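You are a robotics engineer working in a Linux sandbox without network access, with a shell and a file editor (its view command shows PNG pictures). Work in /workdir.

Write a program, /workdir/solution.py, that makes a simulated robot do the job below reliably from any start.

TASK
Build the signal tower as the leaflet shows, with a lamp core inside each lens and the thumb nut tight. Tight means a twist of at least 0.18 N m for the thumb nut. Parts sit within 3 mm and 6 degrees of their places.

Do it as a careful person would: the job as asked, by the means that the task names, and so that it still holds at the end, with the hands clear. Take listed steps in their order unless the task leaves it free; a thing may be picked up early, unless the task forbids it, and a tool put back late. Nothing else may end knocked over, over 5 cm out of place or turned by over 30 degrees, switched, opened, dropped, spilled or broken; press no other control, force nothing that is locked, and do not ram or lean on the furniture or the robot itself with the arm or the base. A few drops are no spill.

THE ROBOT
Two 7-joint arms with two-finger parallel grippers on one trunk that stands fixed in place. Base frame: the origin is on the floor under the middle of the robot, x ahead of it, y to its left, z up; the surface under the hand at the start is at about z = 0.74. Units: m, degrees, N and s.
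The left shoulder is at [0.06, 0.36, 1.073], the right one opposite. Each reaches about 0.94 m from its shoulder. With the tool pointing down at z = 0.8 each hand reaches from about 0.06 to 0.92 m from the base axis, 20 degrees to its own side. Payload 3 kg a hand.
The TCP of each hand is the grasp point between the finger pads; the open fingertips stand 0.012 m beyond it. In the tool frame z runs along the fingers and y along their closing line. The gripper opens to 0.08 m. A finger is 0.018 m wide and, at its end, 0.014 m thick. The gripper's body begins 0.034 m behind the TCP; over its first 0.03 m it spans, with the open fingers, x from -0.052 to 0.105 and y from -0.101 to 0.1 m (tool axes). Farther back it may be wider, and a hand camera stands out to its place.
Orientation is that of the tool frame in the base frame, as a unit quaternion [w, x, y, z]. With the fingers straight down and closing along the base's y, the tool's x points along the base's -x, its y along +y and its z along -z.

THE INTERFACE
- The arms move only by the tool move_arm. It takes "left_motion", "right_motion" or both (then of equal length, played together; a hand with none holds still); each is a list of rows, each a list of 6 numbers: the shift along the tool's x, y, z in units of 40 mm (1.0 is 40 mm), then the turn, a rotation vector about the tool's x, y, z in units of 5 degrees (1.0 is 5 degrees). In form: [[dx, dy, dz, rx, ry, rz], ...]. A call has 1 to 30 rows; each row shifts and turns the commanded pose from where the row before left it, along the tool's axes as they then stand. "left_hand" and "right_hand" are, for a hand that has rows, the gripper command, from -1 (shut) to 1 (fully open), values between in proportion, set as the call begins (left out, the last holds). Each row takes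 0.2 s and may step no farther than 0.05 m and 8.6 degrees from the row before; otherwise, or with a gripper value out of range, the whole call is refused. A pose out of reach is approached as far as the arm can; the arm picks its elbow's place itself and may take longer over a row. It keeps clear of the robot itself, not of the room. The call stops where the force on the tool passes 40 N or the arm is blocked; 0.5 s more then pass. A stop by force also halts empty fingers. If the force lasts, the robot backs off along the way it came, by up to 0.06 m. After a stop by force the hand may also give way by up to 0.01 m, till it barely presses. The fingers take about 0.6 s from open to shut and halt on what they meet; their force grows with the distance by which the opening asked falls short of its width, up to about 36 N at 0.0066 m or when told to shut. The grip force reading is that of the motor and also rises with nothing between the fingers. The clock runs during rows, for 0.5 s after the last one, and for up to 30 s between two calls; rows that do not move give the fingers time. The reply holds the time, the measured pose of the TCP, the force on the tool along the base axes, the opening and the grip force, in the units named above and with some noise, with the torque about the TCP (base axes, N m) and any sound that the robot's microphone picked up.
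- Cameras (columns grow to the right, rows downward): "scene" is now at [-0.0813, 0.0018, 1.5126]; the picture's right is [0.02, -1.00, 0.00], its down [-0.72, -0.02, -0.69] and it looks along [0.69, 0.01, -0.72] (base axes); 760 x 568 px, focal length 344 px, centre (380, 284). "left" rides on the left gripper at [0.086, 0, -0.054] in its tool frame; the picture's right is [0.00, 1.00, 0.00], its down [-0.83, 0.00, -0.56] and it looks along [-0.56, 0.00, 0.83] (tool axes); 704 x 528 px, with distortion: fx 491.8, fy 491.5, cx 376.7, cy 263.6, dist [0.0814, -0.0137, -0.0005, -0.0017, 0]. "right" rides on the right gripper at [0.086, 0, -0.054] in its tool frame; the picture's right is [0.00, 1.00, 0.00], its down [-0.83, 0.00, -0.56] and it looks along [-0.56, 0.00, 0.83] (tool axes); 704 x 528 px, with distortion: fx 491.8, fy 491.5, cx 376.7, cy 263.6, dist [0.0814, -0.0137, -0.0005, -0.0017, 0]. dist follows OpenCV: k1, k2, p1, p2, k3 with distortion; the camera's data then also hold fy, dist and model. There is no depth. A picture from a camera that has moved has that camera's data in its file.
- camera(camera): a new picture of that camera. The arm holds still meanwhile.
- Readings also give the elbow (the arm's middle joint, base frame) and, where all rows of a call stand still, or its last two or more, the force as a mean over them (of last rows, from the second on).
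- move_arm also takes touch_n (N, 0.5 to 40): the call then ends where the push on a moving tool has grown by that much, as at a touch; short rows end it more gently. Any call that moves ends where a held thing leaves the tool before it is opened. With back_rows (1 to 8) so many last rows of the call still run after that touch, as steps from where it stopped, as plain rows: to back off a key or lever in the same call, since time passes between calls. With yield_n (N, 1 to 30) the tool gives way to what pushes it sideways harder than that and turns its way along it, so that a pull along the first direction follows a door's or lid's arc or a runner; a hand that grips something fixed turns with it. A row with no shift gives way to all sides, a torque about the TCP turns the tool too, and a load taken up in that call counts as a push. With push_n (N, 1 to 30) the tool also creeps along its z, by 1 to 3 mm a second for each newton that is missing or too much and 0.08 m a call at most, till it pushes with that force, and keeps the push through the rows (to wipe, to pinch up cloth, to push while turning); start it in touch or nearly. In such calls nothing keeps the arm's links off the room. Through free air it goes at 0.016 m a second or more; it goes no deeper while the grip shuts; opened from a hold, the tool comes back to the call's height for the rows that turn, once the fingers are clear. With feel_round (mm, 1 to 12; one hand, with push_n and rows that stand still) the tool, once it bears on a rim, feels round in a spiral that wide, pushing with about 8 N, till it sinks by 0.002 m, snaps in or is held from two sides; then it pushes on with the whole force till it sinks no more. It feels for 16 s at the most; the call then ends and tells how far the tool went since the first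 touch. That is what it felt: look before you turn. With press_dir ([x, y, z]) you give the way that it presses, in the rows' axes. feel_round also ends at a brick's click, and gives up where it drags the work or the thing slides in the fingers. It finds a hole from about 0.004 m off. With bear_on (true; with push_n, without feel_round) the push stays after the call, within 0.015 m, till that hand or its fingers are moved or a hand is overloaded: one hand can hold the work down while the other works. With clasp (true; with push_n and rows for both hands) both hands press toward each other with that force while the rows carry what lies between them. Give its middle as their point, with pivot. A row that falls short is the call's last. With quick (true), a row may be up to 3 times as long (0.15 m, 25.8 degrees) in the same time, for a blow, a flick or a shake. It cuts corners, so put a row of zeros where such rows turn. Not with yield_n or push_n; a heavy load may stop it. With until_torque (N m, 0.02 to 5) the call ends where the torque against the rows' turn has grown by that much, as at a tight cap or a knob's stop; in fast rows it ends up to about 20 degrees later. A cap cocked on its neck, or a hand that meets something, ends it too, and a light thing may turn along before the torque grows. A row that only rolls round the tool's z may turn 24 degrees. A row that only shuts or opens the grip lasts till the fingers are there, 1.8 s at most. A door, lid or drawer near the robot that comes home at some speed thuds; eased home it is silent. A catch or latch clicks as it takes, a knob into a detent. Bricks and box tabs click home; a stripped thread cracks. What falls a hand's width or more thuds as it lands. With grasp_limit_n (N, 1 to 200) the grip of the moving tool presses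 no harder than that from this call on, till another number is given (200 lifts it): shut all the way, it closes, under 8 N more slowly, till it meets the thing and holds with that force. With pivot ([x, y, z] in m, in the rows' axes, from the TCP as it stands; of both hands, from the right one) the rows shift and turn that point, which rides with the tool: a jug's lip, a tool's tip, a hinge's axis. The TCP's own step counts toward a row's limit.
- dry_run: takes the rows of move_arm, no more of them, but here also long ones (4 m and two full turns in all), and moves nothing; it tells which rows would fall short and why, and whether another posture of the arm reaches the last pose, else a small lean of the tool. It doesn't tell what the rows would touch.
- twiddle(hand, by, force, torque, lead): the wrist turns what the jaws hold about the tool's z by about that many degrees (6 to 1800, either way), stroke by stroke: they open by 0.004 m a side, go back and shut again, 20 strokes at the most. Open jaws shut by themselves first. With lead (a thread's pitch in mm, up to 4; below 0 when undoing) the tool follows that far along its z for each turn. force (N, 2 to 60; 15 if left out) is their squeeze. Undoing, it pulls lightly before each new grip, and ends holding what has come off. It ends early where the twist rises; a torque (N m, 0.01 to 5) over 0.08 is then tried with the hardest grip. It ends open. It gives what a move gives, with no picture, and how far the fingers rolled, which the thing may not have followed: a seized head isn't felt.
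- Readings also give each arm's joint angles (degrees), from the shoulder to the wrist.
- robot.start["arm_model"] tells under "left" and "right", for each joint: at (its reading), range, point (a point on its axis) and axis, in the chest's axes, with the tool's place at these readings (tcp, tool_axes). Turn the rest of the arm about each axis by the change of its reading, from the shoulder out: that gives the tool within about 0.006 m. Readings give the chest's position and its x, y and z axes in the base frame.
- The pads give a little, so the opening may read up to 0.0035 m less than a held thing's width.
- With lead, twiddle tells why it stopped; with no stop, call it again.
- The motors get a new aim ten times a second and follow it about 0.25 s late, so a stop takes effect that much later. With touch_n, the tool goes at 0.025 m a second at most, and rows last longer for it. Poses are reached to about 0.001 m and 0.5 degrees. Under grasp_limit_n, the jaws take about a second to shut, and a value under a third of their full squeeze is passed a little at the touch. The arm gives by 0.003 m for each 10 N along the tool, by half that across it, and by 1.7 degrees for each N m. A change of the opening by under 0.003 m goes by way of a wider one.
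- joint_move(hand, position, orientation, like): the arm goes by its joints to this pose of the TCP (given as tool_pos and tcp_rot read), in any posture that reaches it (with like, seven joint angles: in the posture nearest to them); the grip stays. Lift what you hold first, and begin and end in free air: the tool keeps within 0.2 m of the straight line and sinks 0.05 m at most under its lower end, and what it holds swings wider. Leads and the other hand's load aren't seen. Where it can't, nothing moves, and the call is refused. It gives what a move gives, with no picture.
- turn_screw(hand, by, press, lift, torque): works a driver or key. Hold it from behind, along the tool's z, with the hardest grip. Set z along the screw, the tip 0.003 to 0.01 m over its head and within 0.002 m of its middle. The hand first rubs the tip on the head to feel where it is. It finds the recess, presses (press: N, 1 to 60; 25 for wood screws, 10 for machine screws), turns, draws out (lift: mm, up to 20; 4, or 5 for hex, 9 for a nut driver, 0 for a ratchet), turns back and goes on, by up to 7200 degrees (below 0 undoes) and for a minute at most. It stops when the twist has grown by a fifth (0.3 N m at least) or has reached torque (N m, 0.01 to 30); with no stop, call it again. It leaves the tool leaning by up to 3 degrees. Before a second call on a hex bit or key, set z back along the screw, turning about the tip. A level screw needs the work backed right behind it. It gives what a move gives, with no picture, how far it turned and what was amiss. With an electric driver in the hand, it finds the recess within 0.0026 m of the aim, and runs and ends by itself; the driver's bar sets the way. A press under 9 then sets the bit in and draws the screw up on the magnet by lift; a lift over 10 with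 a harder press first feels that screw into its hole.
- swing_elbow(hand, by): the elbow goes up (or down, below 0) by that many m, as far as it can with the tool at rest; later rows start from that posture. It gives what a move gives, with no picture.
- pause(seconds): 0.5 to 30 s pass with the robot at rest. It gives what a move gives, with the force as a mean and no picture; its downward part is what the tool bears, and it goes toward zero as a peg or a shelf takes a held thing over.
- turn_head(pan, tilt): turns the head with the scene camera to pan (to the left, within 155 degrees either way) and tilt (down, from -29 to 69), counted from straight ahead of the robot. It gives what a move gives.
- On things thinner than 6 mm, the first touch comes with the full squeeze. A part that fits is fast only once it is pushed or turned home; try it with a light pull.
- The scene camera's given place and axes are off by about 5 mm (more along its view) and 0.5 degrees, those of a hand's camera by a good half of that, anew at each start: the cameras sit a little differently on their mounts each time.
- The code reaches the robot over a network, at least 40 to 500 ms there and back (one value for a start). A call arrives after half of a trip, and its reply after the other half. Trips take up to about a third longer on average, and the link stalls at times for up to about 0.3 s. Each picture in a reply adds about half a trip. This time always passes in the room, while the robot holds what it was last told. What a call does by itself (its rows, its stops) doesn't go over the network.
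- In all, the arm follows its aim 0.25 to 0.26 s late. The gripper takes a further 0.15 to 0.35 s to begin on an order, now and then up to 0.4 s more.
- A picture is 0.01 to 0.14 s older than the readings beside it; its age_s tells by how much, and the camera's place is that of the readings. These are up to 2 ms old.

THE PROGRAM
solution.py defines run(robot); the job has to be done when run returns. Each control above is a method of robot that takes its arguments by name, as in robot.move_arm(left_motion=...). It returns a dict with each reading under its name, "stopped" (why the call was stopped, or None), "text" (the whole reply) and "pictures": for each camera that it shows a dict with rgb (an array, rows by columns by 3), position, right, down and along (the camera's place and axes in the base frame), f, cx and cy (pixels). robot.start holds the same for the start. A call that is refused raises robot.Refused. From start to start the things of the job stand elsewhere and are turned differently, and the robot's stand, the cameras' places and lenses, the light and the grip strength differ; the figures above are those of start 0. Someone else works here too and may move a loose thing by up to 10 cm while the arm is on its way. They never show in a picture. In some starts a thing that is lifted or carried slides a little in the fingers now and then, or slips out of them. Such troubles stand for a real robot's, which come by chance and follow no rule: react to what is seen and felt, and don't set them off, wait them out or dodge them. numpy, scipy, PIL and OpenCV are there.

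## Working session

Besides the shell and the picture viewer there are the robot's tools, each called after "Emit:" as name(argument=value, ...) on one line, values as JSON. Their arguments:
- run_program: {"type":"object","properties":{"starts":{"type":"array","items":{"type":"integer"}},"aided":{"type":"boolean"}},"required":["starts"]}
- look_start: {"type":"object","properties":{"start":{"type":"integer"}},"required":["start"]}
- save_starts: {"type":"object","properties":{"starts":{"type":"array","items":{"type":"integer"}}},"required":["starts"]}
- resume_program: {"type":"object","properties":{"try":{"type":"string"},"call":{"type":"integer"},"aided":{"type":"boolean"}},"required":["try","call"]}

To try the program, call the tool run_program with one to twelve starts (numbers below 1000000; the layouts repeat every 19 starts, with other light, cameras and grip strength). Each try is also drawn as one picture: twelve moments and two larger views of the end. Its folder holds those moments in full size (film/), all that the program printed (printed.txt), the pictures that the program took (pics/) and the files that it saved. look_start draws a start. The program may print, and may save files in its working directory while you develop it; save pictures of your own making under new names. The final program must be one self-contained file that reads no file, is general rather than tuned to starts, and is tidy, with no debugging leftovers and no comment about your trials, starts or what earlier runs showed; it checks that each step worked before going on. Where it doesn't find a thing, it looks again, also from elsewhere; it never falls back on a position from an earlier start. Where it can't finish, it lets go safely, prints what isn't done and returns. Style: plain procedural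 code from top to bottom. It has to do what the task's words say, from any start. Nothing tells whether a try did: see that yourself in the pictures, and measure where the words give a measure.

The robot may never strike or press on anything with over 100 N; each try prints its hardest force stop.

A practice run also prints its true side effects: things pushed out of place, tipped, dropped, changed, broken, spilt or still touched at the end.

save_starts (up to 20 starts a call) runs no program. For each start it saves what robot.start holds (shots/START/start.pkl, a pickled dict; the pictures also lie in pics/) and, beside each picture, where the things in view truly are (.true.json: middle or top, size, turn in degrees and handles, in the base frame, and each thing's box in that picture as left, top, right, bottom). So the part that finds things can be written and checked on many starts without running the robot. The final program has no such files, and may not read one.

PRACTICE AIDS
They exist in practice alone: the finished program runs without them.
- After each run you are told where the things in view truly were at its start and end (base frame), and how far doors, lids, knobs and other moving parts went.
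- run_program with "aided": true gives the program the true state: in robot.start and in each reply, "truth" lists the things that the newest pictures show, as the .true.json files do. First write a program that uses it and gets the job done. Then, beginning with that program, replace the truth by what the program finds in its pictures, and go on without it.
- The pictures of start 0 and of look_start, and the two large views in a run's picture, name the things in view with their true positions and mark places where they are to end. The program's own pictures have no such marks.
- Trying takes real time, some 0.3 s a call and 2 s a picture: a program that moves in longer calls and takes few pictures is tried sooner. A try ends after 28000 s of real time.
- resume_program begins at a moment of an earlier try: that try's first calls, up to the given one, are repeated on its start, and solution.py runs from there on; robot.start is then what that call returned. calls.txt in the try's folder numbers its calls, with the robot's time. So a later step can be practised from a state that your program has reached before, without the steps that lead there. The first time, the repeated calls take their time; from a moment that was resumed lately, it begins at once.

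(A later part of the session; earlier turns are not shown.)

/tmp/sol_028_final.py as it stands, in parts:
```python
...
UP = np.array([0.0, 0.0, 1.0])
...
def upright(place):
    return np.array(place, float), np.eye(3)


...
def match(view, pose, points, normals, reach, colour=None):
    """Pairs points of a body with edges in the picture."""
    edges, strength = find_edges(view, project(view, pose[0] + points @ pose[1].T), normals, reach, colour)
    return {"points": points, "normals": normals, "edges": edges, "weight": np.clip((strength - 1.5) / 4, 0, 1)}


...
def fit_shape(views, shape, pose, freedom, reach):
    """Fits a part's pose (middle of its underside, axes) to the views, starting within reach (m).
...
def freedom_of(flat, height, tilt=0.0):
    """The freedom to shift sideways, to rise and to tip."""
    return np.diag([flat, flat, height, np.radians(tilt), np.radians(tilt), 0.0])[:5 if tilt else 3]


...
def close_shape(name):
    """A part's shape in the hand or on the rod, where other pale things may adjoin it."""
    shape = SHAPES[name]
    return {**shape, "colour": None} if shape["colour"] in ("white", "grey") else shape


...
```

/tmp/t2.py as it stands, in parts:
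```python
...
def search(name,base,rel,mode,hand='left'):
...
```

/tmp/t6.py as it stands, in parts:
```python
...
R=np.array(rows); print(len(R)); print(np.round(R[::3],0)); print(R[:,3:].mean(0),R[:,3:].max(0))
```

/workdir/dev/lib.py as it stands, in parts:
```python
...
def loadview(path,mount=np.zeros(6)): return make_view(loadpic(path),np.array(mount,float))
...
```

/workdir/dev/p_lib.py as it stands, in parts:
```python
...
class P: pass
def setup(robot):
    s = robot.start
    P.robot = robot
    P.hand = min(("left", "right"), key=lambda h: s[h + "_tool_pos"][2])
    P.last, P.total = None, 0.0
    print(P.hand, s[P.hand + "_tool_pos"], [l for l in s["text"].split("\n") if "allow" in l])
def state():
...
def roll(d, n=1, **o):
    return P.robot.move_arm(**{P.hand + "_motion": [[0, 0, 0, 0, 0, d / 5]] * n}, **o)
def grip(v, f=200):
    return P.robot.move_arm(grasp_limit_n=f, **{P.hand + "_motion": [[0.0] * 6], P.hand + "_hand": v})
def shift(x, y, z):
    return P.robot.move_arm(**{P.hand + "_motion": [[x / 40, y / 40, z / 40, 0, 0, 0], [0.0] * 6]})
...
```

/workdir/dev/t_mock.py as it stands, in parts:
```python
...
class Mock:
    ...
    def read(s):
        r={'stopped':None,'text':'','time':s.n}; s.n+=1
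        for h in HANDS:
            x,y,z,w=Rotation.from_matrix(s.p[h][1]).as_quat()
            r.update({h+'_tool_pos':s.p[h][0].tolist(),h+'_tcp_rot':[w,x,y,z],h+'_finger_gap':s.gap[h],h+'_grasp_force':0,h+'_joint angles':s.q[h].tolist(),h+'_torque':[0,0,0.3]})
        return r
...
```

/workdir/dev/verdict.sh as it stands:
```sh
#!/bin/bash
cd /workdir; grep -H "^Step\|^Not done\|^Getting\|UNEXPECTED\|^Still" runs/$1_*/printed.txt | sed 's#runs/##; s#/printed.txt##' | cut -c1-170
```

```bash
cd /workdir && cp /tmp/sol_028_final.py solution.py; for d in runs/044_*; do echo == $d; grep "^@@" $d/printed.txt | python3 -c "
import sys,re
out=[];g=0
for l in sys.stdin:
    if 'twists' in l: tw=l.strip(); continue
    m=re.match(r'@@ (\S+)\s+t=(\S+) a=(\S+) z=(\S+) grip=(\S+) T=(\S+) yaws \[(.*?)\]',l)
    if not m: continue
    y=m.group(7).split(', ')
    out.append('%s:%s%s'%(m.group(1)[:2],m.group(3),'' if m.group(4)=='924' else '('+m.group(4)+')'))
    if m.group(1) in('done','last'): out.append('[cover %s]'%y[-2])
    if m.group(1)[0]=='s': g=m.group(5)
print('grip',g,' '.join(out)); print(tw)
"; grep WRUNG $d/printed.txt | head -4 | cut -c1-150; grep -i -c "crack" $d/printed.txt; done; dev/verdict.sh 044
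```

```text
== runs/044_start3001
grip 29 be:0(930) wr:0 wr:84 do:87 [cover 59] s5:90 s1:101 s5:103 s5:105 s1:113 s5:114 s5:116 s1:122 s5:124 s5:125 s1:130 s5:131 s5:132 s1:136 s5:137 s5:138 s1:141 s5:142 s5:142 s1:142 s5:142 s5:142 s1:142 s5:142 s5:142 s1:142 s5:142 la:142 [cover 22]
@@ twists [0.37, 0.28, 0.17, 0.24, 0.18, 0.12, 0.05, 0.04, 0.2, 0.41, 0.32, 0.25, 0.24, 0.17, 0.15, 0.05, 0.06, 0.03, 0.21, 0.39, 0.34, 0.27]
 597.4 WRUNG twists=[0.13, 0.1, 0.13, 0.13, 0.09, 0.13, 0.16, 0.15, 0.18, 0.11, 0.17, 0.17, 0.23, 0.18, 0.17]
 611.9 WRUNG twists=[0.29, 0.17, 0.16, 0.03, 0.05, 0.07, 0.06, 0.18, 0.33, 0.22]
0
== runs/044_start3002
grip 20 be:0(930) wr:0 wr:31 wr:37 wr:41 wr:43 wr:46 wr:48 do:50 [cover -156] s5:50 s1:55 s5:56 s5:57 s1:60 s5:61 s5:62 s1:65 s5:66 s5:66 s1:69 s5:69 s5:70 s1:72 s5:72 s5:73 s1:74 s5:75 s5:75 s1:77 s5:77 s5:78 s1:79 s5:79 s5:80 s1:81 s5:81 la:82 [cover -175]
@@ twists [-0.05, 0.2, 0.18, 0.24, 0.16, 0.1, 0.08, 0.04, 0.03, 0.0, 0.0, 0.18, 0.19, 0.17, 0.18, 0.11, 0.07, 0.08, 0.04, 0.01, -0.04, 0.2]
 701.9 WRUNG twists=[0.19, 0.19, 0.16, 0.13, 0.22, 0.15, 0.16, 0.18, 0.17, 0.13, 0.14, 0.18, 0.11, 0.18, 0.01]
 726.4 WRUNG twists=[-0.03, 0.24, 0.13, 0.12, 0.13, 0.08, 0.05, 0.09, 0.03, 0.04, 0.01, 0.14, 0.21, 0.15, 0.16]
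 750.8 WRUNG twists=[0.07, 0.0, 0.06, 0.24, 0.15, 0.15, 0.21, 0.06, 0.06, 0.07, 0.04, 0.0, -0.05, 0.14, 0.17]
 776.5 WRUNG twists=[0.04, 0.07, -0.03, -0.01, 0.21, 0.25, 0.15, 0.09, 0.13, 0.07, 0.12, 0.03, 0.01, -0.05, 0.07]
0
== runs/044_start3003
grip 36 be:0(930) wr:0 wr:61 do:61 [cover 96] s5:63 s1:72 s5:74 s5:75 s1:82 s5:84 s5:85 s1:90 s5:91 s5:93 s1:97 s5:98 s5:99 s1:102 s5:103 s5:104 s1:107 s5:107 s5:108 s1:111 s5:111 s5:112 s1:114 s5:115 s5:115 s1:117 s5:118 la:119 [cover 62]
@@ twists [-0.02, 0.0, 0.22, 0.35, 0.43, 0.25, 0.27, 0.23, 0.1, 0.01, 0.1, 0.04, 0.18, 0.33, 0.4, 0.33, 0.18, 0.22, 0.19, 0.15, 0.07, 0.04]
 600.1 WRUNG twists=[0.14, 0.08, 0.13, 0.16, 0.19, 0.2, 0.22, 0.22, 0.18, 0.19, 0.19, 0.16, 0.27, 0.11, 0.32]
 608.1 WRUNG twists=[0.21, 0.36]
0
== runs/044_start3004
grip 27 be:0(930) wr:0 wr:77 wr:84 wr:88 wr:90 do:91 [cover -67] s5:93 s1:100 s5:101 s5:103 s1:108 s5:110 s5:111 s1:115 s5:116 s5:117 s1:121 s5:121 s5:122 s1:125 s5:126 s5:127 s1:129 s5:130 s5:131 s1:133 s5:134 s5:134 s1:136 s5:137 s5:137 s1:139 s5:140 la:141 [cover -100]
@@ twists [0.04, 0.08, 0.02, 0.0, 0.25, 0.31, 0.25, 0.21, 0.14, 0.14, 0.08, 0.06, 0.02, 0.03, 0.19, 0.33, 0.22, 0.18, 0.17, 0.11, 0.07, 0.05]
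 661.4 WRUNG twists=[0.14, 0.11, 0.16, 0.09, 0.1, 0.19, 0.1, 0.04, 0.14, 0.14, 0.15, 0.09, 0.14, 0.07, 0.12]
 682.1 WRUNG twists=[0.14, 0.29, 0.21, 0.22, 0.16, 0.21, 0.18, 0.12, 0.04, 0.0, 0.05, 0.23, 0.26, 0.19, 0.18]
 704.2 WRUNG twists=[-0.03, 0.02, 0.17, 0.26, 0.23, 0.17, 0.23, 0.16, 0.11, 0.08, 0.08, 0.03, 0.01, 0.2, 0.11]
 728.1 WRUNG twists=[0.09, 0.07, -0.04, 0.2, 0.2, 0.29, 0.19, 0.2, 0.11, 0.04, 0.08, 0.06, -0.02, 0.06, 0.19]
0
== runs/044_start3007
grip 22 be:0(930) wr:0(925) wr:108 wr:158 wr:166 wr:170 wr:174 wr:177 wr:180 do:182 [cover 117] s5:183 s1:189 s5:190 s5:191 s1:196 s5:197 s5:198 s1:202 s5:203 s5:204 s1:207 s5:208 s5:209 s1:211 s5:212 s5:213 s1:215 s5:216 s5:216 s1:218 s5:219 s5:219 s1:221 s5:222 s5:222 s1:224 s5:224 la:225 [cover 88]
@@ twists [0.15, 0.12, 0.07, 0.01, 0.03, 0.06, 0.2, 0.25, 0.19, 0.16, 0.12, 0.12, 0.08, 0.09, 0.02, 0.02, 0.22, 0.21, 0.23, 0.19, 0.13, 0.09]
 889.9 WRUNG twists=[0.01, 0.01, -0.03, -0.06, 0.0, 0.0, 0.02, 0.04, 0.05, 0.08, 0.02, 0.05, 0.09, 0.06, 0.07]
 919.9 WRUNG twists=[0.11, 0.06, -0.01, 0.09, 0.11, 0.09, 0.16, 0.18, 0.12, 0.18, 0.14, 0.21, 0.19, 0.26, 0.21]
 947.7 WRUNG twists=[0.26, 0.17, 0.15, 0.17, 0.15, 0.06, 0.1, 0.12, 0.0, -0.02, 0.03, 0.24, 0.22, 0.18, 0.16]
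 977.1 WRUNG twists=[0.02, -0.01, -0.08, 0.19, 0.21, 0.13, 0.16, 0.08, 0.12, 0.06, 0.09, 0.03, -0.03, 0.11, 0.18]
0
== runs/044_start3008
grip 25 be:0(930) wr:0 wr:66 wr:71 do:73 [cover 28] s5:74 s1:82 s5:84 s5:85 s1:91 s5:92 s5:93 s1:97 s5:98 s5:99 s1:102 s5:103 s5:104 s1:107 s5:108 s5:108 s1:111 s5:111 s5:112 s1:114 s5:115 s5:115 s1:117 s5:117 s5:118 s1:120 s5:120 la:121 [cover 0]
@@ twists [0.18, 0.25, 0.12, 0.11, -0.01, 0.02, 0.18, 0.25, 0.32, 0.28, 0.25, 0.21, 0.05, 0.15, 0.11, -0.18, 0.18, 0.32, 0.34, 0.3, 0.25, 0.12]
 702.1 WRUNG twists=[0.12, 0.09, 0.13, 0.17, 0.14, 0.11, 0.05, 0.03, 0.2, 0.16, 0.1, 0.13, 0.22, 0.15, 0.17]
 723.5 WRUNG twists=[0.23, 0.18, 0.11, 0.06, 0.07, 0.04, 0.22, 0.21, 0.26, 0.24, 0.11, 0.18, 0.13, 0.19, 0.09]
 740.5 WRUNG twists=[0.28, 0.12, 0.22, 0.12, 0.08, 0.11, -0.01, 0.12, 0.32, 0.31]
0
== runs/044_start3010
grip 40 be:0(930) wr:0 wr:69 do:71 [cover 28] s5:73 s1:83 s5:84 s5:86 s1:93 s5:94 s5:95 s1:100 s5:102 s5:103 s1:107 s5:108 s5:109 s1:113 s5:113 s5:114 s1:117 s5:118 s5:118 s1:121 s5:121 s5:122 s1:124 s5:125 s5:125 s1:127 s5:128 la:129 [cover -6]
@@ twists [0.32, 0.47, 0.35, 0.24, 0.12, 0.14, 0.02, 0.06, -0.01, 0.16, 0.28, 0.4, 0.31, 0.31, 0.23, 0.2, 0.15, 0.06, -0.06, 0.08, 0.3, 0.42]
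 626.0 WRUNG twists=[0.12, 0.07, 0.01, 0.15, 0.15, 0.12, 0.19, 0.14, 0.14, 0.13, 0.16, 0.17, 0.2, 0.21, 0.17]
 641.2 WRUNG twists=[0.3, 0.2, 0.12, 0.08, -0.1, -0.04, 0.14, 0.29, 0.4]
0
044_start3002:Step 9, buzzer: the buzzer is no longer where it was
044_start3004:Step 1, lamp core: the lamp core is no longer where it was
044_start3007:Step 6, divider disc: the divider disc is no longer where it was
044_start3008:Step 3, divider disc: the divider disc is no longer where it was
044_start3010:Step 9, buzzer: the buzzer slipped out of the fingers
```

```bash
cd /workdir && for s in 3001 3010 3002; do echo == $s; grep "^@@" runs/044_start$s/printed.txt | grep " z [0-9]" | sed 's/grip=//; s/yaws //' | cut -c4-210; done
```

```text
== 3001
begin    t=404 a=0 z=930 0 T=0.02 [-117, 104, 144, -54, 30, 144, 67, -134] z 75/90/5 78/90/1 2/9/16 16/27/39 13/28/43 40/47/54 53/65/77 50/65/80 77/90/2 2/9/16 22/30/38
wring    t=582 a=0 z=924 0 T=0.00 [-117, 104, 143, -55, 29, 143, 66, 178] z 75/90/5 78/90/1 2/9/16 16/27/39 13/28/43 40/47/54 54/65/77 50/65/80 77/90/2 2/9/16 16/24/32
wring    t=602 a=84 z=924 0 T=0.01 [-118, 104, 142, -58, 25, 138, 61, 94] z 75/90/5 78/90/1 2/9/16 16/27/39 13/28/43 39/46/53 53/65/77 50/65/80 77/90/2 2/9/16 16/24/32
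done     t=615 a=87 z=924 0 T=0.01 [-118, 104, 141, -58, 23, 136, 59, 91] z 75/90/5 78/90/1 2/9/16 16/27/39 13/28/43 39/46/53 53/65/77 50/65/80 77/90/2 2/9/16 16/24/32
s1       t=659 a=101 z=924 28 T=0.25 [-118, 104, 139, -63, 16, 127, 50, 77] z 75/90/5 78/90/1 2/9/16 16/27/39 13/28/43 39/46/53 53/65/77 50/65/80 77/90/2 2/9/16 16/24/32
s1       t=720 a=113 z=924 27 T=0.03 [-118, 104, 137, -67, 10, 119, 42, 65] z 75/90/5 78/90/1 2/9/16 16/27/39 13/28/43 39/46/53 53/65/77 50/65/80 77/90/2 2/9/16 16/24/32
s1       t=781 a=122 z=924 29 T=0.23 [-118, 104, 136, -70, 6, 113, 36, 56] z 75/90/5 78/90/1 2/9/16 16/27/39 13/28/43 39/46/53 53/65/77 50/65/80 77/90/2 2/9/16 16/24/32
s1       t=843 a=130 z=924 28 T=0.27 [-118, 104, 134, -73, 2, 108, 31, 48] z 75/90/5 78/90/1 2/9/16 16/27/39 13/28/43 39/46/53 53/65/77 50/65/80 77/90/2 2/9/16 16/24/32
s1       t=905 a=136 z=924 28 T=0.17 [-118, 104, 133, -75, -1, 104, 27, 42] z 75/90/5 78/90/1 2/9/16 16/27/39 13/28/43 39/46/53 53/65/77 50/65/80 77/90/2 2/9/16 16/24/32
s1       t=969 a=141 z=924 28 T=0.08 [-118, 104, 133, -76, -4, 101, 24, 37] z 75/90/5 78/90/1 2/9/16 16/27/39 13/28/43 39/46/53 53/65/77 50/65/80 77/90/2 2/9/16 16/24/32
s1       t=1030 a=142 z=924 28 T=0.17 [-118, 104, 132, -77, -4, 100, 22, 36] z 75/90/5 78/90/1 2/9/16 16/27/39 13/28/43 39/46/53 53/65/77 50/65/80 77/90/2 2/9/16 16/24/32
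s1       t=1092 a=142 z=924 28 T=0.05 [-118, 104, 132, -77, -4, 100, 22, 36] z 75/90/5 78/90/1 2/9/16 16/27/39 13/28/43 39/46/53 53/65/77 50/65/80 77/90/2 2/9/16 16/24/32
s1       t=1153 a=142 z=924 28 T=0.07 [-118, 104, 132, -77, -4, 100, 22, 36] z 75/90/5 78/90/1 2/9/16 16/27/39 13/28/43 39/46/53 53/65/77 50/65/80 77/90/2 2/9/16 16/24/32
last     t=1191 a=142 z=924 28 T=0.27 [-118, 104, 132, -77, -5, 100, 22, 36] z 75/90/5 78/90/1 2/9/16 16/27/39 13/28/43 39/46/53 53/65/77 50/65/80 77/90/2 2/9/16 16/24/32
== 3010
begin    t=437 a=0 z=930 0 T=-0.02 [-45, -106, 157, -106, 97, -37, 34, -34] z 78/90/1 75/90/5 2/9/16 16/27/39 13/28/43 40/47/54 53/65/77 50/65/80 77/90/2 2/9/16 22/30/38
wring    t=612 a=0 z=924 0 T=0.00 [-45, -106, 157, -106, 96, -38, 33, -86] z 78/90/1 75/90/5 2/9/16 16/27/39 13/28/43 40/47/54 54/65/77 50/65/80 77/90/2 2/9/16 16/24/32
wring    t=632 a=69 z=924 0 T=0.02 [-45, -106, 157, -107, 93, -42, 29, -155] z 78/90/1 75/90/5 2/9/16 16/27/39 13/28/43 40/47/54 54/65/77 50/65/80 77/90/2 2/9/16 16/24/32
done     t=646 a=71 z=924 0 T=-0.01 [-45, -106, 157, -108, 93, -43, 28, -157] z 78/90/1 75/90/5 2/9/16 16/27/39 13/28/43 40/47/54 54/65/77 50/65/80 77/90/2 2/9/16 16/24/32
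s1       t=690 a=83 z=924 40 T=0.33 [-45, -106, 157, -110, 88, -49, 21, -169] z 78/90/1 75/90/5 2/9/16 16/27/39 13/28/43 40/47/54 54/65/77 50/65/80 77/90/2 2/9/16 16/24/32
s1       t=752 a=93 z=924 40 T=0.12 [-45, -106, 157, -112, 84, -55, 16, -179] z 78/90/1 75/90/5 2/9/16 16/27/39 13/28/43 40/47/54 54/65/77 50/65/80 77/90/2 2/9/16 16/24/32
s1       t=810 a=100 z=924 40 T=0.15 [-45, -106, 157, -114, 81, -60, 11, 174] z 78/90/1 75/90/5 2/9/16 16/27/39 13/28/43 40/47/54 54/65/77 50/65/80 77/90/2 2/9/16 16/24/32
s1       t=870 a=107 z=924 40 T=0.25 [-45, -106, 157, -115, 78, -64, 7, 167] z 78/90/1 75/90/5 2/9/16 16/27/39 13/28/43 40/47/54 54/65/77 50/65/80 77/90/2 2/9/16 16/24/32
s1       t=930 a=113 z=924 40 T=0.36 [-45, -106, 157, -116, 76, -67, 4, 161] z 78/90/1 75/90/5 2/9/16 16/27/39 13/28/43 40/47/54 54/65/77 50/65/80 77/90/2 2/9/16 16/24/32
s1       t=990 a=117 z=924 40 T=0.34 [-45, -106, 157, -117, 74, -70, 1, 157] z 78/90/1 75/90/5 2/9/16 16/27/39 13/28/43 40/47/54 54/65/77 50/65/80 77/90/2 2/9/16 16/24/32
s1       t=1051 a=121 z=924 41 T=0.01 [-45, -106, 157, -118, 73, -72, -1, 153] z 78/90/1 75/90/5 2/9/16 16/27/39 13/28/43 40/47/54 54/65/77 50/65/80 77/90/2 2/9/16 16/24/32
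s1       t=1111 a=124 z=924 40 T=0.08 [-45, -106, 157, -119, 71, -74, -3, 150] z 78/90/1 75/90/5 2/9/16 16/27/39 13/28/43 40/47/54 54/65/77 50/65/80 77/90/2 2/9/16 16/24/32
s1       t=1172 a=127 z=924 40 T=0.05 [-45, -106, 157, -119, 70, -76, -5, 147] z 78/90/1 75/90/5 2/9/16 16/27/39 13/28/43 40/47/54 54/65/77 50/65/80 77/90/2 2/9/16 16/24/32
last     t=1209 a=129 z=924 40 T=0.42 [-45, -106, 157, -120, 69, -77, -6, 145] z 78/90/1 75/90/5 2/9/16 16/27/39 13/28/43 40/47/54 54/65/77 50/65/80 77/90/2 2/9/16 16/24/32
== 3002
begin    t=510 a=0 z=930 0 T=-0.01 [-106, 99, -179, -33, -28, -85, -144, 81] z 78/90/1 75/90/5 2/9/16 16/27/39 13/28/43 40/47/54 53/65/77 50/65/80 77/90/2 2/9/16 22/30/38
wring    t=683 a=0 z=924 0 T=-0.01 [-106, 99, -179, -34, -29, -86, -145, 19] z 78/90/1 75/90/5 2/9/16 16/27/39 13/28/43 40/47/54 54/65/77 50/65/80 77/90/2 2/9/16 16/24/32
wring    t=707 a=31 z=924 0 T=0.00 [-106, 99, -179, -35, -31, -90, -149, -12] z 78/90/1 75/90/5 2/9/16 16/27/39 13/28/43 40/47/54 54/65/77 50/65/80 77/90/2 2/9/16 16/24/32
wring    t=732 a=37 z=924 0 T=-0.04 [-106, 99, -179, -36, -33, -92, -150, -18] z 78/90/1 75/90/5 2/9/16 16/27/39 13/28/43 40/47/54 54/65/77 50/65/80 77/90/2 2/9/16 16/24/32
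wring    t=758 a=41 z=924 0 T=-0.01 [-106, 99, -179, -36, -34, -93, -152, -22] z 78/90/1 75/90/5 2/9/16 16/27/39 13/28/43 40/47/54 54/65/77 50/65/80 77/90/2 2/9/16 16/24/32
wring    t=785 a=43 z=924 0 T=-0.02 [-106, 99, -179, -36, -34, -94, -153, -24] z 78/90/1 75/90/5 2/9/16 16/27/39 13/28/43 40/47/54 54/65/77 50/65/80 77/90/2 2/9/16 16/24/32
wring    t=810 a=46 z=924 0 T=0.01 [-106, 99, -179, -37, -35, -95, -154, -27] z 78/90/1 75/90/5 2/9/16 16/27/39 13/28/43 40/47/54 54/65/77 50/65/80 77/90/2 2/9/16 16/24/32
wring    t=834 a=48 z=924 0 T=0.01 [-106, 99, -179, -37, -36, -96, -155, -29] z 78/90/1 75/90/5 2/9/16 16/27/39 13/28/43 40/47/54 54/65/77 50/65/80 77/90/2 2/9/16 16/24/32
done     t=859 a=50 z=924 0 T=0.00 [-106, 99, -179, -37, -36, -97, -156, -31] z 78/90/1 75/90/5 2/9/16 16/27/39 13/28/43 40/47/54 54/65/77 50/65/80 77/90/2 2/9/16 16/24/32
s1       t=906 a=55 z=924 20 T=0.04 [-106, 99, -179, -38, -38, -100, -159, -36] z 78/90/1 75/90/5 2/9/16 16/27/39 13/28/43 40/47/54 54/65/77 50/65/80 77/90/2 2/9/16 16/24/32
s1       t=971 a=60 z=924 20 T=0.16 [-106, 99, -179, -39, -40, -103, -162, -41] z 78/90/1 75/90/5 2/9/16 16/27/39 13/28/43 40/47/54 54/65/77 50/65/80 77/90/2 2/9/16 16/24/32
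s1       t=1036 a=65 z=924 20 T=0.19 [-106, 99, -179, -40, -42, -106, -165, -46] z 78/90/1 75/90/5 2/9/16 16/27/39 13/28/43 40/47/54 54/65/77 50/65/80 77/90/2 2/9/16 16/24/32
s1       t=1104 a=69 z=924 20 T=0.18 [-106, 99, -179, -41, -44, -108, -167, -50] z 78/90/1 75/90/5 2/9/16 16/27/39 13/28/43 40/47/54 54/65/77 50/65/80 77/90/2 2/9/16 16/24/32
s1       t=1173 a=72 z=924 18 T=-0.05 [-106, 99, -179, -42, -45, -110, -169, -53] z 78/90/1 75/90/5 2/9/16 16/27/39 13/28/43 40/47/54 54/65/77 50/65/80 77/90/2 2/9/16 16/24/32
s1       t=1240 a=74 z=924 20 T=0.03 [-106, 99, -179, -42, -46, -112, -170, -55] z 78/90/1 75/90/5 2/9/16 16/27/39 13/28/43 40/47/54 54/65/77 50/65/80 77/90/2 2/9/16 16/24/32
s1       t=1306 a=77 z=924 20 T=0.08 [-106, 99, -179, -43, -47, -113, -172, -58] z 78/90/1 75/90/5 2/9/16 16/27/39 13/28/43 40/47/54 54/65/77 50/65/80 77/90/2 2/9/16 16/24/32
s1       t=1374 a=79 z=924 20 T=0.01 [-106, 99, -179, -43, -48, -115, -173, -60] z 78/90/1 75/90/5 2/9/16 16/27/39 13/28/43 40/47/54 54/65/77 50/65/80 77/90/2 2/9/16 16/24/32
s1       t=1440 a=81 z=924 20 T=0.06 [-106, 99, -179, -44, -49, -116, -175, -62] z 78/90/1 75/90/5 2/9/16 16/27/39 13/28/43 40/47/54 54/65/77 50/65/80 77/90/2 2/9/16 16/24/32
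last     t=1484 a=82 z=924 19 T=0.20 [-106, 99, -179, -44, -50, -116, -175, -63] z 78/90/1 75/90/5 2/9/16 16/27/39 13/28/43 40/47/54 54/65/77 50/65/80 77/90/2 2/9/16 16/24/32
```

```bash
cd /workdir && awk '/a=137/{f=1} f{print} /a=142/{n++; if(n==4) exit}' runs/044_start3001/printed.txt | cut -c1-200
```

```text
@@ s5       t=917 a=137 z=924 grip=28 T=0.19 yaws [-118, 104, 133, -75, -2, 104, 26, 41] 
   918.7 move r n=1 p=[647.3, 125.7, 932.7] hd=117 ln=0.1 gap=42.7 F=[-0.3, -0.1, -0.1] T=-0.01 q=[44, 48, -6, 66, 5, 66, 100] {'grasp_limit_n': 20.0, 'right_hand': 0.08}  
   920.8 move r n=7 p=[647.8, 126.6, 933.4] hd=-103 ln=-0.2 gap=42.7 F=[-0.5, 0.0, 0.5] T=-0.03 q=[29, 49, 17, 66, -14, 66, -32]   
 920.8 NUT score=0.742 off=[0.527, 0.016, -0.101]
   922.2 move r n=3 p=[647.9, 125.5, 933.2] hd=-103 ln=0.2 gap=42.7 F=[-0.8, 0.1, 0.3] T=0.0 q=[29, 50, 16, 66, -14, 67, -31]   
   923.2 move r n=2 p=[647.1, 125.4, 933.4] hd=-103 ln=0.2 gap=42.7 F=[-0.1, -0.3, -0.6] T=0.02 q=[29, 49, 16, 66, -14, 67, -32]   
 923.2 SETTLED tries=1 left=[0.313, 0.121, -0.273]
   925.2 move r n=1 p=[648.0, 124.7, 933.0] hd=-103 ln=-0.1 gap=25.1 F=[3.8, -0.4, -0.3] T=-0.06 q=[29, 49, 17, 66, -14, 66, -32] {'grasp_limit_n': 200, 'right_hand': -1.0}  
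   931.4 move r n=28 p=[647.1, 126.8, 933.2] hd=117 ln=0.3 gap=24.7 F=[6.7, 6.2, 0.7] T=0.07 q=[44, 48, -6, 66, 5, 66, 100]   
@@ s5       t=931 a=138 z=924 grip=28 T=0.07 yaws [-118, 104, 133, -75, -2, 103, 26, 40] 
   933.7 move r n=1 p=[647.1, 126.8, 933.1] hd=117 ln=0.2 gap=42.5 F=[-0.1, 0.6, 0.7] T=-0.01 q=[44, 48, -6, 66, 5, 66, 100] {'grasp_limit_n': 20.0, 'right_hand': 0.08}  
   935.8 move r n=7 p=[647.2, 125.1, 933.0] hd=-102 ln=0.1 gap=42.5 F=[0.0, 0.1, 0.0] T=0.0 q=[29, 49, 17, 66, -14, 67, -32]   
   937.5 move r n=1 p=[647.8, 125.0, 933.4] hd=-103 ln=0.2 gap=25.1 F=[2.2, -0.1, 0.4] T=0.1 q=[29, 49, 17, 66, -14, 67, -32] {'grasp_limit_n': 200, 'right_hand': -1.0}  
   943.7 move r n=28 p=[647.3, 124.8, 933.4] hd=-130 ln=0.5 gap=24.7 F=[0.7, -4.1, 1.3] T=0.27 q=[32, 49, 12, 66, -10, 67, -6]   
   949.9 move r n=28 p=[647.2, 125.0, 933.0] hd=-158 ln=-0.0 gap=24.9 F=[2.5, -1.1, -0.9] T=0.32 q=[35, 48, 8, 66, -6, 66, 20]   
   956.1 move r n=28 p=[646.6, 125.3, 933.2] hd=174 ln=0.1 gap=24.8 F=[-0.3, 0.8, 0.6] T=0.27 q=[38, 48, 3, 66, -2, 66, 47]   
   962.4 move r n=28 p=[647.0, 125.8, 933.2] hd=146 ln=0.2 gap=24.8 F=[0.1, 4.0, -0.5] T=0.0 q=[40, 48, -2, 67, 2, 65, 73]   
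   968.6 move r n=28 p=[647.5, 125.8, 933.1] hd=117 ln=0.2 gap=24.9 F=[2.8, 4.3, -0.1] T=0.08 q=[44, 48, -6, 66, 5, 66, 100]   
@@ s1       t=969 a=141 z=924 grip=28 T=0.08 yaws [-118, 104, 133, -76, -4, 101, 24, 37] z 75/90/5 78/90/1 2/9/16 16/27/39 13/28/43 39/46/53 53/65/77 50/65/80 77/90/2 2/9/16 16/24/32
   970.4 move r n=1 p=[647.5, 125.8, 933.0] hd=117 ln=0.3 gap=42.9 F=[-0.7, 0.2, 0.1] T=-0.01 q=[44, 48, -6, 66, 5, 66, 100] {'grasp_limit_n': 20.0, 'right_hand': 0.08}  
   972.4 move r n=7 p=[646.9, 124.8, 932.9] hd=-102 ln=0.0 gap=42.9 F=[-0.3, 0.2, 0.1] T=0.02 q=[29, 49, 17, 66, -14, 67, -32]   
   974.1 move r n=1 p=[647.8, 125.1, 932.6] hd=-102 ln=-0.1 gap=24.9 F=[3.6, 2.2, -0.6] T=0.11 q=[29, 49, 17, 66, -14, 66, -32] {'grasp_limit_n': 200, 'right_hand': -1.0}  
   980.4 move r n=28 p=[647.5, 125.9, 932.6] hd=117 ln=0.2 gap=25.2 F=[4.4, 5.0, -0.1] T=0.11 q=[44, 48, -6, 66, 5, 66, 100]   
@@ s5       t=980 a=142 z=924 grip=28 T=0.11 yaws [-118, 104, 132, -76, -4, 100, 23, 36] 
   982.6 move r n=1 p=[647.5, 125.9, 932.6] hd=117 ln=0.2 gap=43.2 F=[0.1, -0.6, 0.6] T=-0.04 q=[44, 48, -6, 66, 5, 66, 100] {'grasp_limit_n': 20.0, 'right_hand': 0.08}  
   984.7 move r n=7 p=[647.3, 125.2, 932.6] hd=-102 ln=-0.2 gap=43.2 F=[0.2, 0.0, -0.5] T=0.0 q=[29, 49, 17, 66, -14, 66, -32]   
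 984.7 NUT score=0.749 off=[0.375, -0.002, -0.095]
   986.1 move r n=3 p=[647.2, 125.7, 932.9] hd=-103 ln=-0.2 gap=43.2 F=[0.3, 0.2, -0.1] T=0.0 q=[29, 49, 17, 66, -14, 66, -32]   
 986.1 SETTLED tries=0 left=[0.447, 0.113, -0.083]
   988.0 move r n=1 p=[647.8, 125.4, 933.0] hd=-102 ln=-0.1 gap=24.7 F=[3.6, -0.2, 0.1] T=0.05 q=[29, 49, 17, 66, -14, 67, -32] {'grasp_limit_n': 200, 'right_hand': -1.0}  
   994.3 move r n=28 p=[647.4, 125.9, 932.8] hd=118 ln=-0.1 gap=25.2 F=[1.3, 1.5, 0.3] T=0.08 q=[44, 49, -6, 66, 5, 66, 100]   
@@ s5       t=994 a=142 z=924 grip=28 T=0.08 yaws [-118, 104, 132, -77, -4, 100, 23, 36] 
   995.5 move r n=1 p=[647.4, 125.9, 932.8] hd=118 ln=0.0 gap=43.2 F=[-0.8, 0.6, 0.0] T=0.0 q=[44, 48, -6, 66, 5, 66, 100] {'grasp_limit_n': 20.0, 'right_hand': 0.08}  
   997.5 move r n=7 p=[646.6, 126.6, 933.5] hd=-102 ln=0.3 gap=43.2 F=[-0.4, 0.1, -0.9] T=0.01 q=[29, 50, 17, 66, -14, 67, -32]   
   999.3 move r n=1 p=[648.1, 126.0, 933.3] hd=-103 ln=0.2 gap=24.8 F=[4.5, 0.0, -0.4] T=0.01 q=[29, 50, 16, 65, -14, 67, -32] {'grasp_limit_n': 200, 'right_hand': -1.0}  
  1005.5 move r n=28 p=[648.0, 125.5, 933.4] hd=-130 ln=0.4 gap=24.7 F=[3.6, -0.5, -0.3] T=0.25 q=[32, 49, 12, 65, -10, 67, -6]   
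  1011.7 move r n=28 p=[647.6, 125.3, 933.2] hd=-158 ln=0.0 gap=24.7 F=[3.5, -2.4, 0.1] T=0.15 q=[35, 48, 7, 66, -6, 66, 21]   
  1017.9 move r n=28 p=[647.7, 125.4, 933.1] hd=173 ln=0.2 gap=24.9 F=[0.2, -4.7, 1.4] T=0.07 q=[38, 48, 3, 66, -2, 66, 47]   
  1024.1 move r n=28 p=[647.2, 125.8, 933.0] hd=146 ln=0.2 gap=25.0 F=[-0.5, 0.0, -0.6] T=0.0 q=[41, 48, -2, 66, 1, 66, 74]   
  1030.3 move r n=28 p=[647.3, 126.2, 933.0] hd=118 ln=0.0 gap=25.1 F=[1.2, 0.2, -0.2] T=0.17 q=[44, 48, -6, 66, 5, 66, 100]   
@@ s1       t=1030 a=142 z=924 grip=28 T=0.17 yaws [-118, 104, 132, -77, -4, 100, 22, 36] z 75/90/5 78/90/1 2/9/16 16/27/39 13/28/43 39/46/53 53/65/77 50/65/80 77/90/2 2/9/16 16/24/32
  1031.7 move r n=1 p=[647.3, 126.2, 933.0] hd=117 ln=0.0 gap=43.2 F=[-0.4, -0.3, 0.7] T=0.0 q=[44, 48, -6, 66, 5, 66, 100] {'grasp_limit_n': 20.0, 'right_hand': 0.08}  
  1033.9 move r n=7 p=[647.2, 126.0, 933.2] hd=-102 ln=0.3 gap=43.2 F=[-0.3, 0.2, 1.2] T=-0.02 q=[29, 50, 17, 65, -14, 67, -32]   
  1035.6 move r n=1 p=[648.3, 126.1, 933.0] hd=-102 ln=0.1 gap=24.8 F=[3.6, 0.9, -0.1] T=0.15 q=[29, 50, 17, 65, -14, 67, -32] {'grasp_limit_n': 200, 'right_hand': -1.0}  
  1041.8 move r n=28 p=[647.3, 126.5, 933.1] hd=118 ln=0.1 gap=24.9 F=[0.3, -0.1, -0.1] T=0.13 q=[44, 49, -6, 66, 5, 66, 100]   
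@@ s5       t=1042 a=142 z=924 grip=27 T=0.13 yaws [-118, 104, 132, -77, -4, 100, 22, 36] 
```

```bash
cd /workdir && python3 - <<'EOF'
import re,glob,numpy as np
for f in sorted(glob.glob('runs/044_*/printed.txt')):
    L=open(f).read().split('\n')
    rows=[];pend=None;a=None;hd=None
    for l in L:
        m=re.search(r'hd=(\S+)',l)
        if m: hd=float(m.group(1))
        m=re.search(r'NUT score=(\S+) off=\[(.*?)\]',l)
        if m: pend=(float(m.group(2).split(',')[2]),hd)
        m=re.match(r'@@ (\S+)\s+t=(\S+) a=(\S+)',l)
        if m and pend and m.group(1)!='begin':
            rows.append((float(m.group(3)),)+pend); pend=None
    print(f.split('/')[1],' '.join('%d:%.2f(%d)'%r for r in rows))
    flips=[re.match(r'@@ (\S+)\s+t=(\S+) a=(\S+)',l).group(3)+':'+('46' if '/46/' in l else '47') for l in L if l.startswith('@@') and ' z 7' in l]
    print('    ',' '.join(flips))
EOF
ls runs/038_start3007/pics | head; ls runs/038_start3007/pics | wc -l; ls runs/037_start3002/pics | wc -l; cat dev/lib.py | head -60
```

```text
044_start3001 0:0.23(-75) 84:0.02(174) 87:-0.06(-139) 105:0.11(-106) 116:-0.18(-103) 125:-0.14(-103) 132:-0.12(-103) 138:-0.10(-103) 142:-0.10(-102) 142:-0.11(-102) 142:-0.16(-102) 142:-0.35(-102)
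     0:47 0:47 84:46 87:46 101:46 113:46 122:46 130:46 136:46 141:46 142:46 142:46 142:46 142:46
044_start3002 0:0.39(-87) 31:0.54(162) 37:0.41(137) 41:0.24(136) 43:0.15(136) 46:0.26(136) 48:0.33(135) 50:0.44(135) 57:0.28(-113) 62:0.39(-106) 66:0.09(-106) 70:0.58(-105) 73:0.46(-104) 75:0.24(-104) 78:0.21(-104) 80:0.26(-104) 82:0.37(-103)
     0:47 0:47 31:47 37:47 41:47 43:47 46:47 48:47 50:47 55:47 60:47 65:47 69:47 72:47 74:47 77:47 79:47 81:47 82:47
044_start3003 0:0.55(118) 61:0.54(7) 61:0.34(85) 75:0.44(96) 85:0.38(98) 93:0.23(98) 99:0.24(98) 104:0.38(98) 108:0.22(98) 112:0.51(98) 115:0.28(99) 119:0.56(99)
     0:47 0:47 61:47 61:47 72:47 82:47 90:47 97:47 102:47 107:47 111:47 114:47 117:47 119:47
044_start3004 0:0.55(-135) 77:0.23(134) 84:0.10(129) 88:0.28(128) 90:0.40(128) 91:0.22(-142) 103:0.03(-115) 111:0.01(-112) 117:0.16(-112) 122:0.27(-112) 127:0.14(-112) 131:-0.13(-112) 134:0.07(-112) 137:0.15(-112) 141:0.19(-111)
     0:47 0:47 77:46 84:46 88:46 90:46 91:46 100:46 108:46 115:46 121:46 125:46 129:46 133:46 136:46 139:46 141:46
044_start3007 0:0.16(-69) 108:-0.25(-39) 158:-0.18(-37) 166:-0.17(-36) 170:-0.11(-36) 174:-0.14(-36) 177:0.05(-36) 180:-0.01(-36) 182:-0.15(-36) 191:-0.02(75) 198:0.04(84) 204:-0.14(84) 209:-0.23(84) 213:0.05(84) 216:0.06(85) 219:-0.32(86) 222:-0.01(86) 225:-0.07(86)
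     0:47 0:47 108:47 158:47 166:47 170:46 174:46 177:46 180:46 182:46 189:46 196:46 202:46 207:46 211:46 215:46 218:46 221:46 224:46 225:46
044_start3008 0:0.61(177) 66:0.43(140) 71:0.28(139) 73:0.20(-140) 85:0.26(-106) 93:0.22(-104) 99:0.33(-103) 104:0.29(-102) 108:0.24(-102) 112:0.57(-102) 115:-0.01(-102) 118:0.15(-102) 121:0.20(-101)
     0:47 0:47 66:47 71:47 73:47 82:47 91:47 97:47 102:47 107:47 111:47 114:47 117:47 120:47 121:47
044_start3010 0:0.52(-1) 69:0.49(-19) 71:0.36(64) 86:0.31(96) 95:0.36(98) 103:0.35(99) 109:0.44(99) 114:0.21(100) 118:0.38(100) 122:0.65(101) 125:0.14(101) 129:0.35(101)
     0:47 0:47 69:47 71:47 83:47 93:47 100:47 107:47 113:47 117:47 121:47 124:47 127:47 129:47
317_left.json
317_left.png
320_left.json
320_left.png
322_left.json
322_left.png
325_left.json
325_left.png
327_left.json
327_left.png
244
90
import os; os.environ['OPENBLAS_NUM_THREADS']='1'; os.environ['OMP_NUM_THREADS']='1'
import glob, json, pickle, time, sys, os
_src=''.join(open(f).read() for f in sorted(glob.glob('/workdir/src/[0-9]*.py')))
exec(compile(_src,'/workdir/dev/_all.py','exec')); open('/workdir/dev/_all.py','w').write(_src)
def trace(job,w,d): pass
cv2.setNumThreads(1); np.set_printoptions(precision=4,suppress=True,linewidth=170)
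def loadpic(path):
    c=json.load(open(path[:-4]+'.json')); c['rgb']=cv2.imread(path)[:,:,::-1].copy(); return c
def loadview(path,mount=np.zeros(6)): return make_view(loadpic(path),np.array(mount,float))
def draw(view,items,crop=None,scale=1,size=None):
    """items: (name,pose)"""
    im=np.clip(view['rgb'],0,255); im=(255*(im/255)**0.75).astype(np.uint8)
    x0=y0=0
    if crop is not None:
        uv=project(view,items[0][1][0]+items[0][1][1][:,2]*0.012); r=int(crop*492/np.linalg.norm(items[0][1][0]-view['at']))
        x0,y0=int(uv[0])-r,int(uv[1])-r
        im=cv2.warpAffine(im,np.float32([[1,0,-x0],[0,1,-y0]]),(2*r,2*r)); scale=size/(2*r)
    im=cv2.resize(im,None,fx=scale,fy=scale,interpolation=cv2.INTER_CUBIC) if size is None else cv2.resize(im,(size,size),interpolation=cv2.INTER_CUBIC)
    for name,pose in items:
        for pr in match_shape(view,SHAPES[name],pose,2.5):
            uv=project(view,pose[0]+pr['points']@pose[1].T); e=misfit(view,pose,pr)
            for p,d,w in zip(uv,e,pr['weight']):
                q=((p-[x0,y0]+0.5)*scale-0.5)
                cv2.circle(im,(int(q[0]*16),int(q[1]*16)),14,(255,255,0) if abs(d)<1.2 and w>0.3 else (255,0,255),-1,cv2.LINE_AA,4)
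    return im[::-1,::-1,::-1].copy()
def sheet(ims,cols,path='/tmp/a.png'):
    ims=list(ims)
    while len(ims)%cols: ims.append(ims[0]*0)
    cv2.imwrite(path,np.vstack([np.hstack(ims[i:i+cols]) for i in range(0,len(ims),cols)]))
def caption(im,t):
    for i,l in enumerate(str(t).split('\n')): cv2.putText(im,l,(3,12+13*i),0,0.4,(0,255,255),1)
    return im
def plan_map(job,scale=900):
    c=obstacles(job); c=c[np.argsort(c[:,2])]; im=np.full((int(0.8*scale),int(1.4*scale),3),255,np.uint8)
    px=lambda p:(int((job['tower'][1]+0.7-p[1])*scale),int((job['tower'][0]+0.45-p[0])*scale))
    for p in job['spots']: cv2.circle(im,px(p),2,(200,200,200),-1)
    lut=cv2.applyColorMap(np.arange(256,dtype=np.uint8)[None],cv2.COLORMAP_TURBO)[0]
    for p in c: cv2.circle(im,px(p),max(1,scale//250),lut[int(np.clip((p[2]-0.74)/0.3,0,1)*255)].tolist(),-1)
    return im
def pics_at(r,tag):
    """pictures belonging to trace lines with this tag: (step name, time, file)"""
    calls=[l.split() for l in open(f'runs/{r}/calls.txt') if l.split() and l.split()[0].isdigit()]
    cams=[float(w[1]) for w in calls if w[3]=='camera']
    files=sorted(f for f in glob.glob(f'runs/{r}/pics/*.png') if '/000_' not in f)
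    assert len(files)==len(cams),(len(files),len(cams))
    out=[]; step=None
    for l in open(f'runs/{r}/printed.txt'):
        if l.startswith('====='): step=l.strip().split(' ',3)[3]
        if tag in l and 'WIDE' not in l:
            t=float(l.split()[0]); out.append((step,t,files[int(np.searchsorted(cams,t-0.01))]))
    return out
def loadjob(path):
    job=pickle.load(open(path,'rb'))
    for p in job['loose']:
        for k,v in dict(tilt=0,heading=0.0,known=True).items(): p.setdefault(k,v)
    job.setdefault('leaflet home',job['leaflet']); job['leaflet home']=job['leaflet home'] or job['leaflet']
    return job
def blame(t):
    if not isinstance(t,Trouble): raise t
def files_between(r,t0,t1):
```

```bash
cd /workdir && cat > dev/t_depth.py <<'EOF'
exec(open('/workdir/dev/lib.py').read())
import re
from multiprocessing import Pool
def one(a):
    f,xy=a
    v=loadview(f)
    out=[]
    for name,z in (("thumb nut",0.9165),("top cover",0.9025)):
        home=np.array([*xy,z])
        pose,score=fit_shape([v],close_shape(name),upright(home),freedom_of(0.003,0.0005,0.01),0.004)
        pose,score=fit_shape([v],close_shape(name),pose,freedom_of(0.003,0.00001,0.01),0.002)
        top=pose[0]+UP*(0.0158 if name=="thumb nut" else 0.009)
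        ray=top-v['at']; t=(np.array(xy)-v['at'][:2])@ray[:2]/(ray[:2]@ray[:2])
        out+= [((v['at']+t*ray)[2]-z-(0.0158 if name=="thumb nut" else 0.009))*1000,score]
    return out
for run,xy in (("038_start3007",(0.648,0.025)),("037_start3002",(0.648,0.075))):
    files=sorted(glob.glob(f'runs/{run}/pics/*.png'),key=lambda f:int(os.path.basename(f).split('_')[0]))
    strokes=[[int(x) for x in re.findall(r'(-?\d+)/\d:',l)] for l in open(f'runs/{run}/printed.txt') if l.startswith('g2')]
    n=sum(map(len,strokes)); print(len(files),n); files=files[-n:]
    with Pool(4) as p: R=np.array(p.map(one,[(f,xy) for f in files]))
    i=0
    for s in strokes:
        r=R[i:i+len(s)]; i+=len(s)
        print(run,'a %.0f'%np.mean(s),'helix %.3f'%(-np.mean(s)/360),'nut %.3f +- %.3f (%.2f)  cover %.3f +- %.3f (%.2f)'%(r[:,0].mean(),r[:,0].std()/len(s)**.5,r[:,1].mean(),r[:,2].mean(),r[:,2].std()/len(s)**.5,r[:,3].mean()))
EOF
timeout 500 python dev/t_depth.py
```

```text
122 108
038_start3007 a 31 helix -0.087 nut 2.589 +- 0.039 (0.76)  cover 2.065 +- 0.380 (0.54)
038_start3007 a 84 helix -0.235 nut 2.443 +- 0.034 (0.76)  cover 2.526 +- 0.057 (0.55)
038_start3007 a 144 helix -0.401 nut 2.272 +- 0.039 (0.77)  cover 2.480 +- 0.033 (0.57)
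038_start3007 a 204 helix -0.568 nut 2.127 +- 0.027 (0.78)  cover 2.412 +- 0.047 (0.54)
038_start3007 a 262 helix -0.727 nut 1.984 +- 0.031 (0.78)  cover 2.262 +- 0.052 (0.53)
038_start3007 a 312 helix -0.865 nut 1.842 +- 0.034 (0.81)  cover 2.161 +- 0.053 (0.55)
038_start3007 a 322 helix -0.894 nut 1.893 +- 0.027 (0.78)  cover 2.297 +- 0.048 (0.55)
45 44
037_start3002 a -28 helix 0.077 nut -1.751 +- 0.027 (0.85)  cover -0.103 +- 0.575 (0.12)
037_start3002 a -21 helix 0.059 nut -1.747 +- 0.031 (0.85)  cover -0.211 +- 0.161 (0.12)
037_start3002 a 0 helix -0.000 nut -1.764 +- 0.028 (0.87)  cover 0.039 +- 0.114 (0.14)
```

```bash
cd /workdir && cat > dev/p_G.py <<'EOF'
def run(robot):
    setup(robot)
    state()
    r = shift(0, 0, (robot.start[P.hand + "_tool_pos"][2] - 0.9325) * 1000)
    t0 = r["time"]
    print(r[P.hand + "_tool_pos"])
    for step, level in (0.1, 0.17), (0.05, 0.17), (0.1, 0.14):
        grip(-1)
        turned, twist, slow, out = 0, 0, 0, []
        while turned < 135 and slow < 12:
            if twist > level:
                r = roll(step, 30); slow += 1; turned += 30 * step
                twist = r[P.hand + "_torque"][2]
                out.append("[%d %d]" % (100 * twist, state()[0]))
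            else:
                r = roll(3); turned += 3
                twist = r[P.hand + "_torque"][2]
                out.append("%d" % (100 * twist))
        grip(0.08)
        r = roll(-turned / 7, 7)
        print(step, level, "t %.0f" % (r["time"] - t0), "a", state()[0], " ".join(out))
EOF
cat dev/p_lib.py dev/p_G.py > solution.py
```

```text
(no output)
```

Emit:
resume_program(try="028_start3007", call=446, aided=true)

```text
start 3007: the program ran to its end; ended at 1400 s after 162 calls; force stops 0; side effects: none; picture: runs/045_start3007/film.png
truly, at the start (base frame, m): lamp core middle [0.611, -0.039, 0.752], turned -33.0 degrees; green lens middle [0.69, -0.055, 0.755], turned -58.0 degrees; divider disc middle [0.524, -0.178, 0.747], turned 27.0 degrees; lamp core middle [0.729, 0.046, 0.752], turned -65.0 degrees; orange lens middle [0.521, 0.232, 0.755], turned -13.0 degrees; divider disc middle [0.522, 0.065, 0.747], turned 61.0 degrees; lamp core middle [0.709, 0.184, 0.752], turned -116.0 degrees; red lens middle [0.612, -0.262, 0.755], turned -39.0 degrees; buzzer middle [0.638, -0.146, 0.752], turned -88.0 degrees; top cover middle [0.874, 0.285, 0.747], turned -106.0 degrees; thumb nut middle [0.68, 0.117, 0.748], turned 69.0 degrees; leaflet middle [0.869, 0.025, 0.883], turned -90.0 degrees
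truly, at the end (base frame, m): green lens middle [0.648, 0.025, 0.79], turned -38.0 degrees; divider disc middle [0.648, 0.025, 0.846], turned 35.0 degrees; orange lens middle [0.648, 0.025, 0.828], turned 126.0 degrees; divider disc middle [0.648, 0.025, 0.809], turned 40.0 degrees; red lens middle [0.647, 0.025, 0.865], turned 108.0 degrees; buzzer middle [0.648, 0.025, 0.89], turned -103.0 degrees; top cover middle [0.647, 0.026, 0.909], turned 90.0 degrees; thumb nut middle [0.648, 0.025, 0.924], turned -51.0 degrees; leaflet middle [0.87, 0.023, 0.883], turned -90.0 degrees; grey t-shirt middle [0.515, -0.592, 0.75]; black plug middle [0.683, 0.417, 0.747], turned -90.0 degrees
left [0.6475, 0.0238, 0.9393] ["left joints allow a turn about the tool's z of: [160.0, -200.0]"]
{'name': 'thumb nut', 'centre': [0.648, 0.025, 0.924], 'size': [0.026, 0.026, 0.016], 'yaw': -16.0, 'tilt': 0, 'foot_top_z': [0.916, 0.932]}
[0.6477, 0.0234, 0.9318]
0.1 0.17 t 89 a 14.0 10 9 4 4 19 [17 2] 23 [17 4] 16 14 14 6 10 4 1 7 20 [19 7] [13 9] 16 15 10 14 9 8 5 1 9 17 13 16 16 11 10 6 4 -6 -1 13 27 [14 13] 15 11 12 -6
0.05 0.17 t 230 a 27.0 21 [15 15] 24 [16 16] 16 14 9 6 11 1 12 25 [20 17] [17 18] 20 [9 19] 19 [11 20] 15 5 5 7 3 9 18 [15 21] 21 [19 22] [15 23] 14 14 9 13 8 1 -3 10 14 18 [16 25] 20 [11 26] 11 16 9 8 -2 -3 10 27 [10 27]
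0.1 0.14 t 339 a 35.0 9 8 -3 22 [15 28] [16 29] [20 31] [16 31] [16 31] [14 32] 11 7 -5 0 9 18 [16 33] [22 34] [20 34] [19 35] [13 35] 18 [5 35]
```

```bash
cd /workdir && cp /tmp/sol_028_final.py solution.py; cat runs/045_*/printed.txt
```

```text
left [0.6475, 0.0238, 0.9393] ["left joints allow a turn about the tool's z of: [160.0, -200.0]"]
{'name': 'thumb nut', 'centre': [0.648, 0.025, 0.924], 'size': [0.026, 0.026, 0.016], 'yaw': -16.0, 'tilt': 0, 'foot_top_z': [0.916, 0.932]}
[0.6477, 0.0234, 0.9318]
0.1 0.17 t 89 a 14.0 10 9 4 4 19 [17 2] 23 [17 4] 16 14 14 6 10 4 1 7 20 [19 7] [13 9] 16 15 10 14 9 8 5 1 9 17 13 16 16 11 10 6 4 -6 -1 13 27 [14 13] 15 11 12 -6
0.05 0.17 t 230 a 27.0 21 [15 15] 24 [16 16] 16 14 9 6 11 1 12 25 [20 17] [17 18] 20 [9 19] 19 [11 20] 15 5 5 7 3 9 18 [15 21] 21 [19 22] [15 23] 14 14 9 13 8 1 -3 10 14 18 [16 25] 20 [11 26] 11 16 9 8 -2 -3 10 27 [10 27]
0.1 0.14 t 339 a 35.0 9 8 -3 22 [15 28] [16 29] [20 31] [16 31] [16 31] [14 32] 11 7 -5 0 9 18 [16 33] [22 34] [20 34] [19 35] [13 35] 18 [5 35]
```

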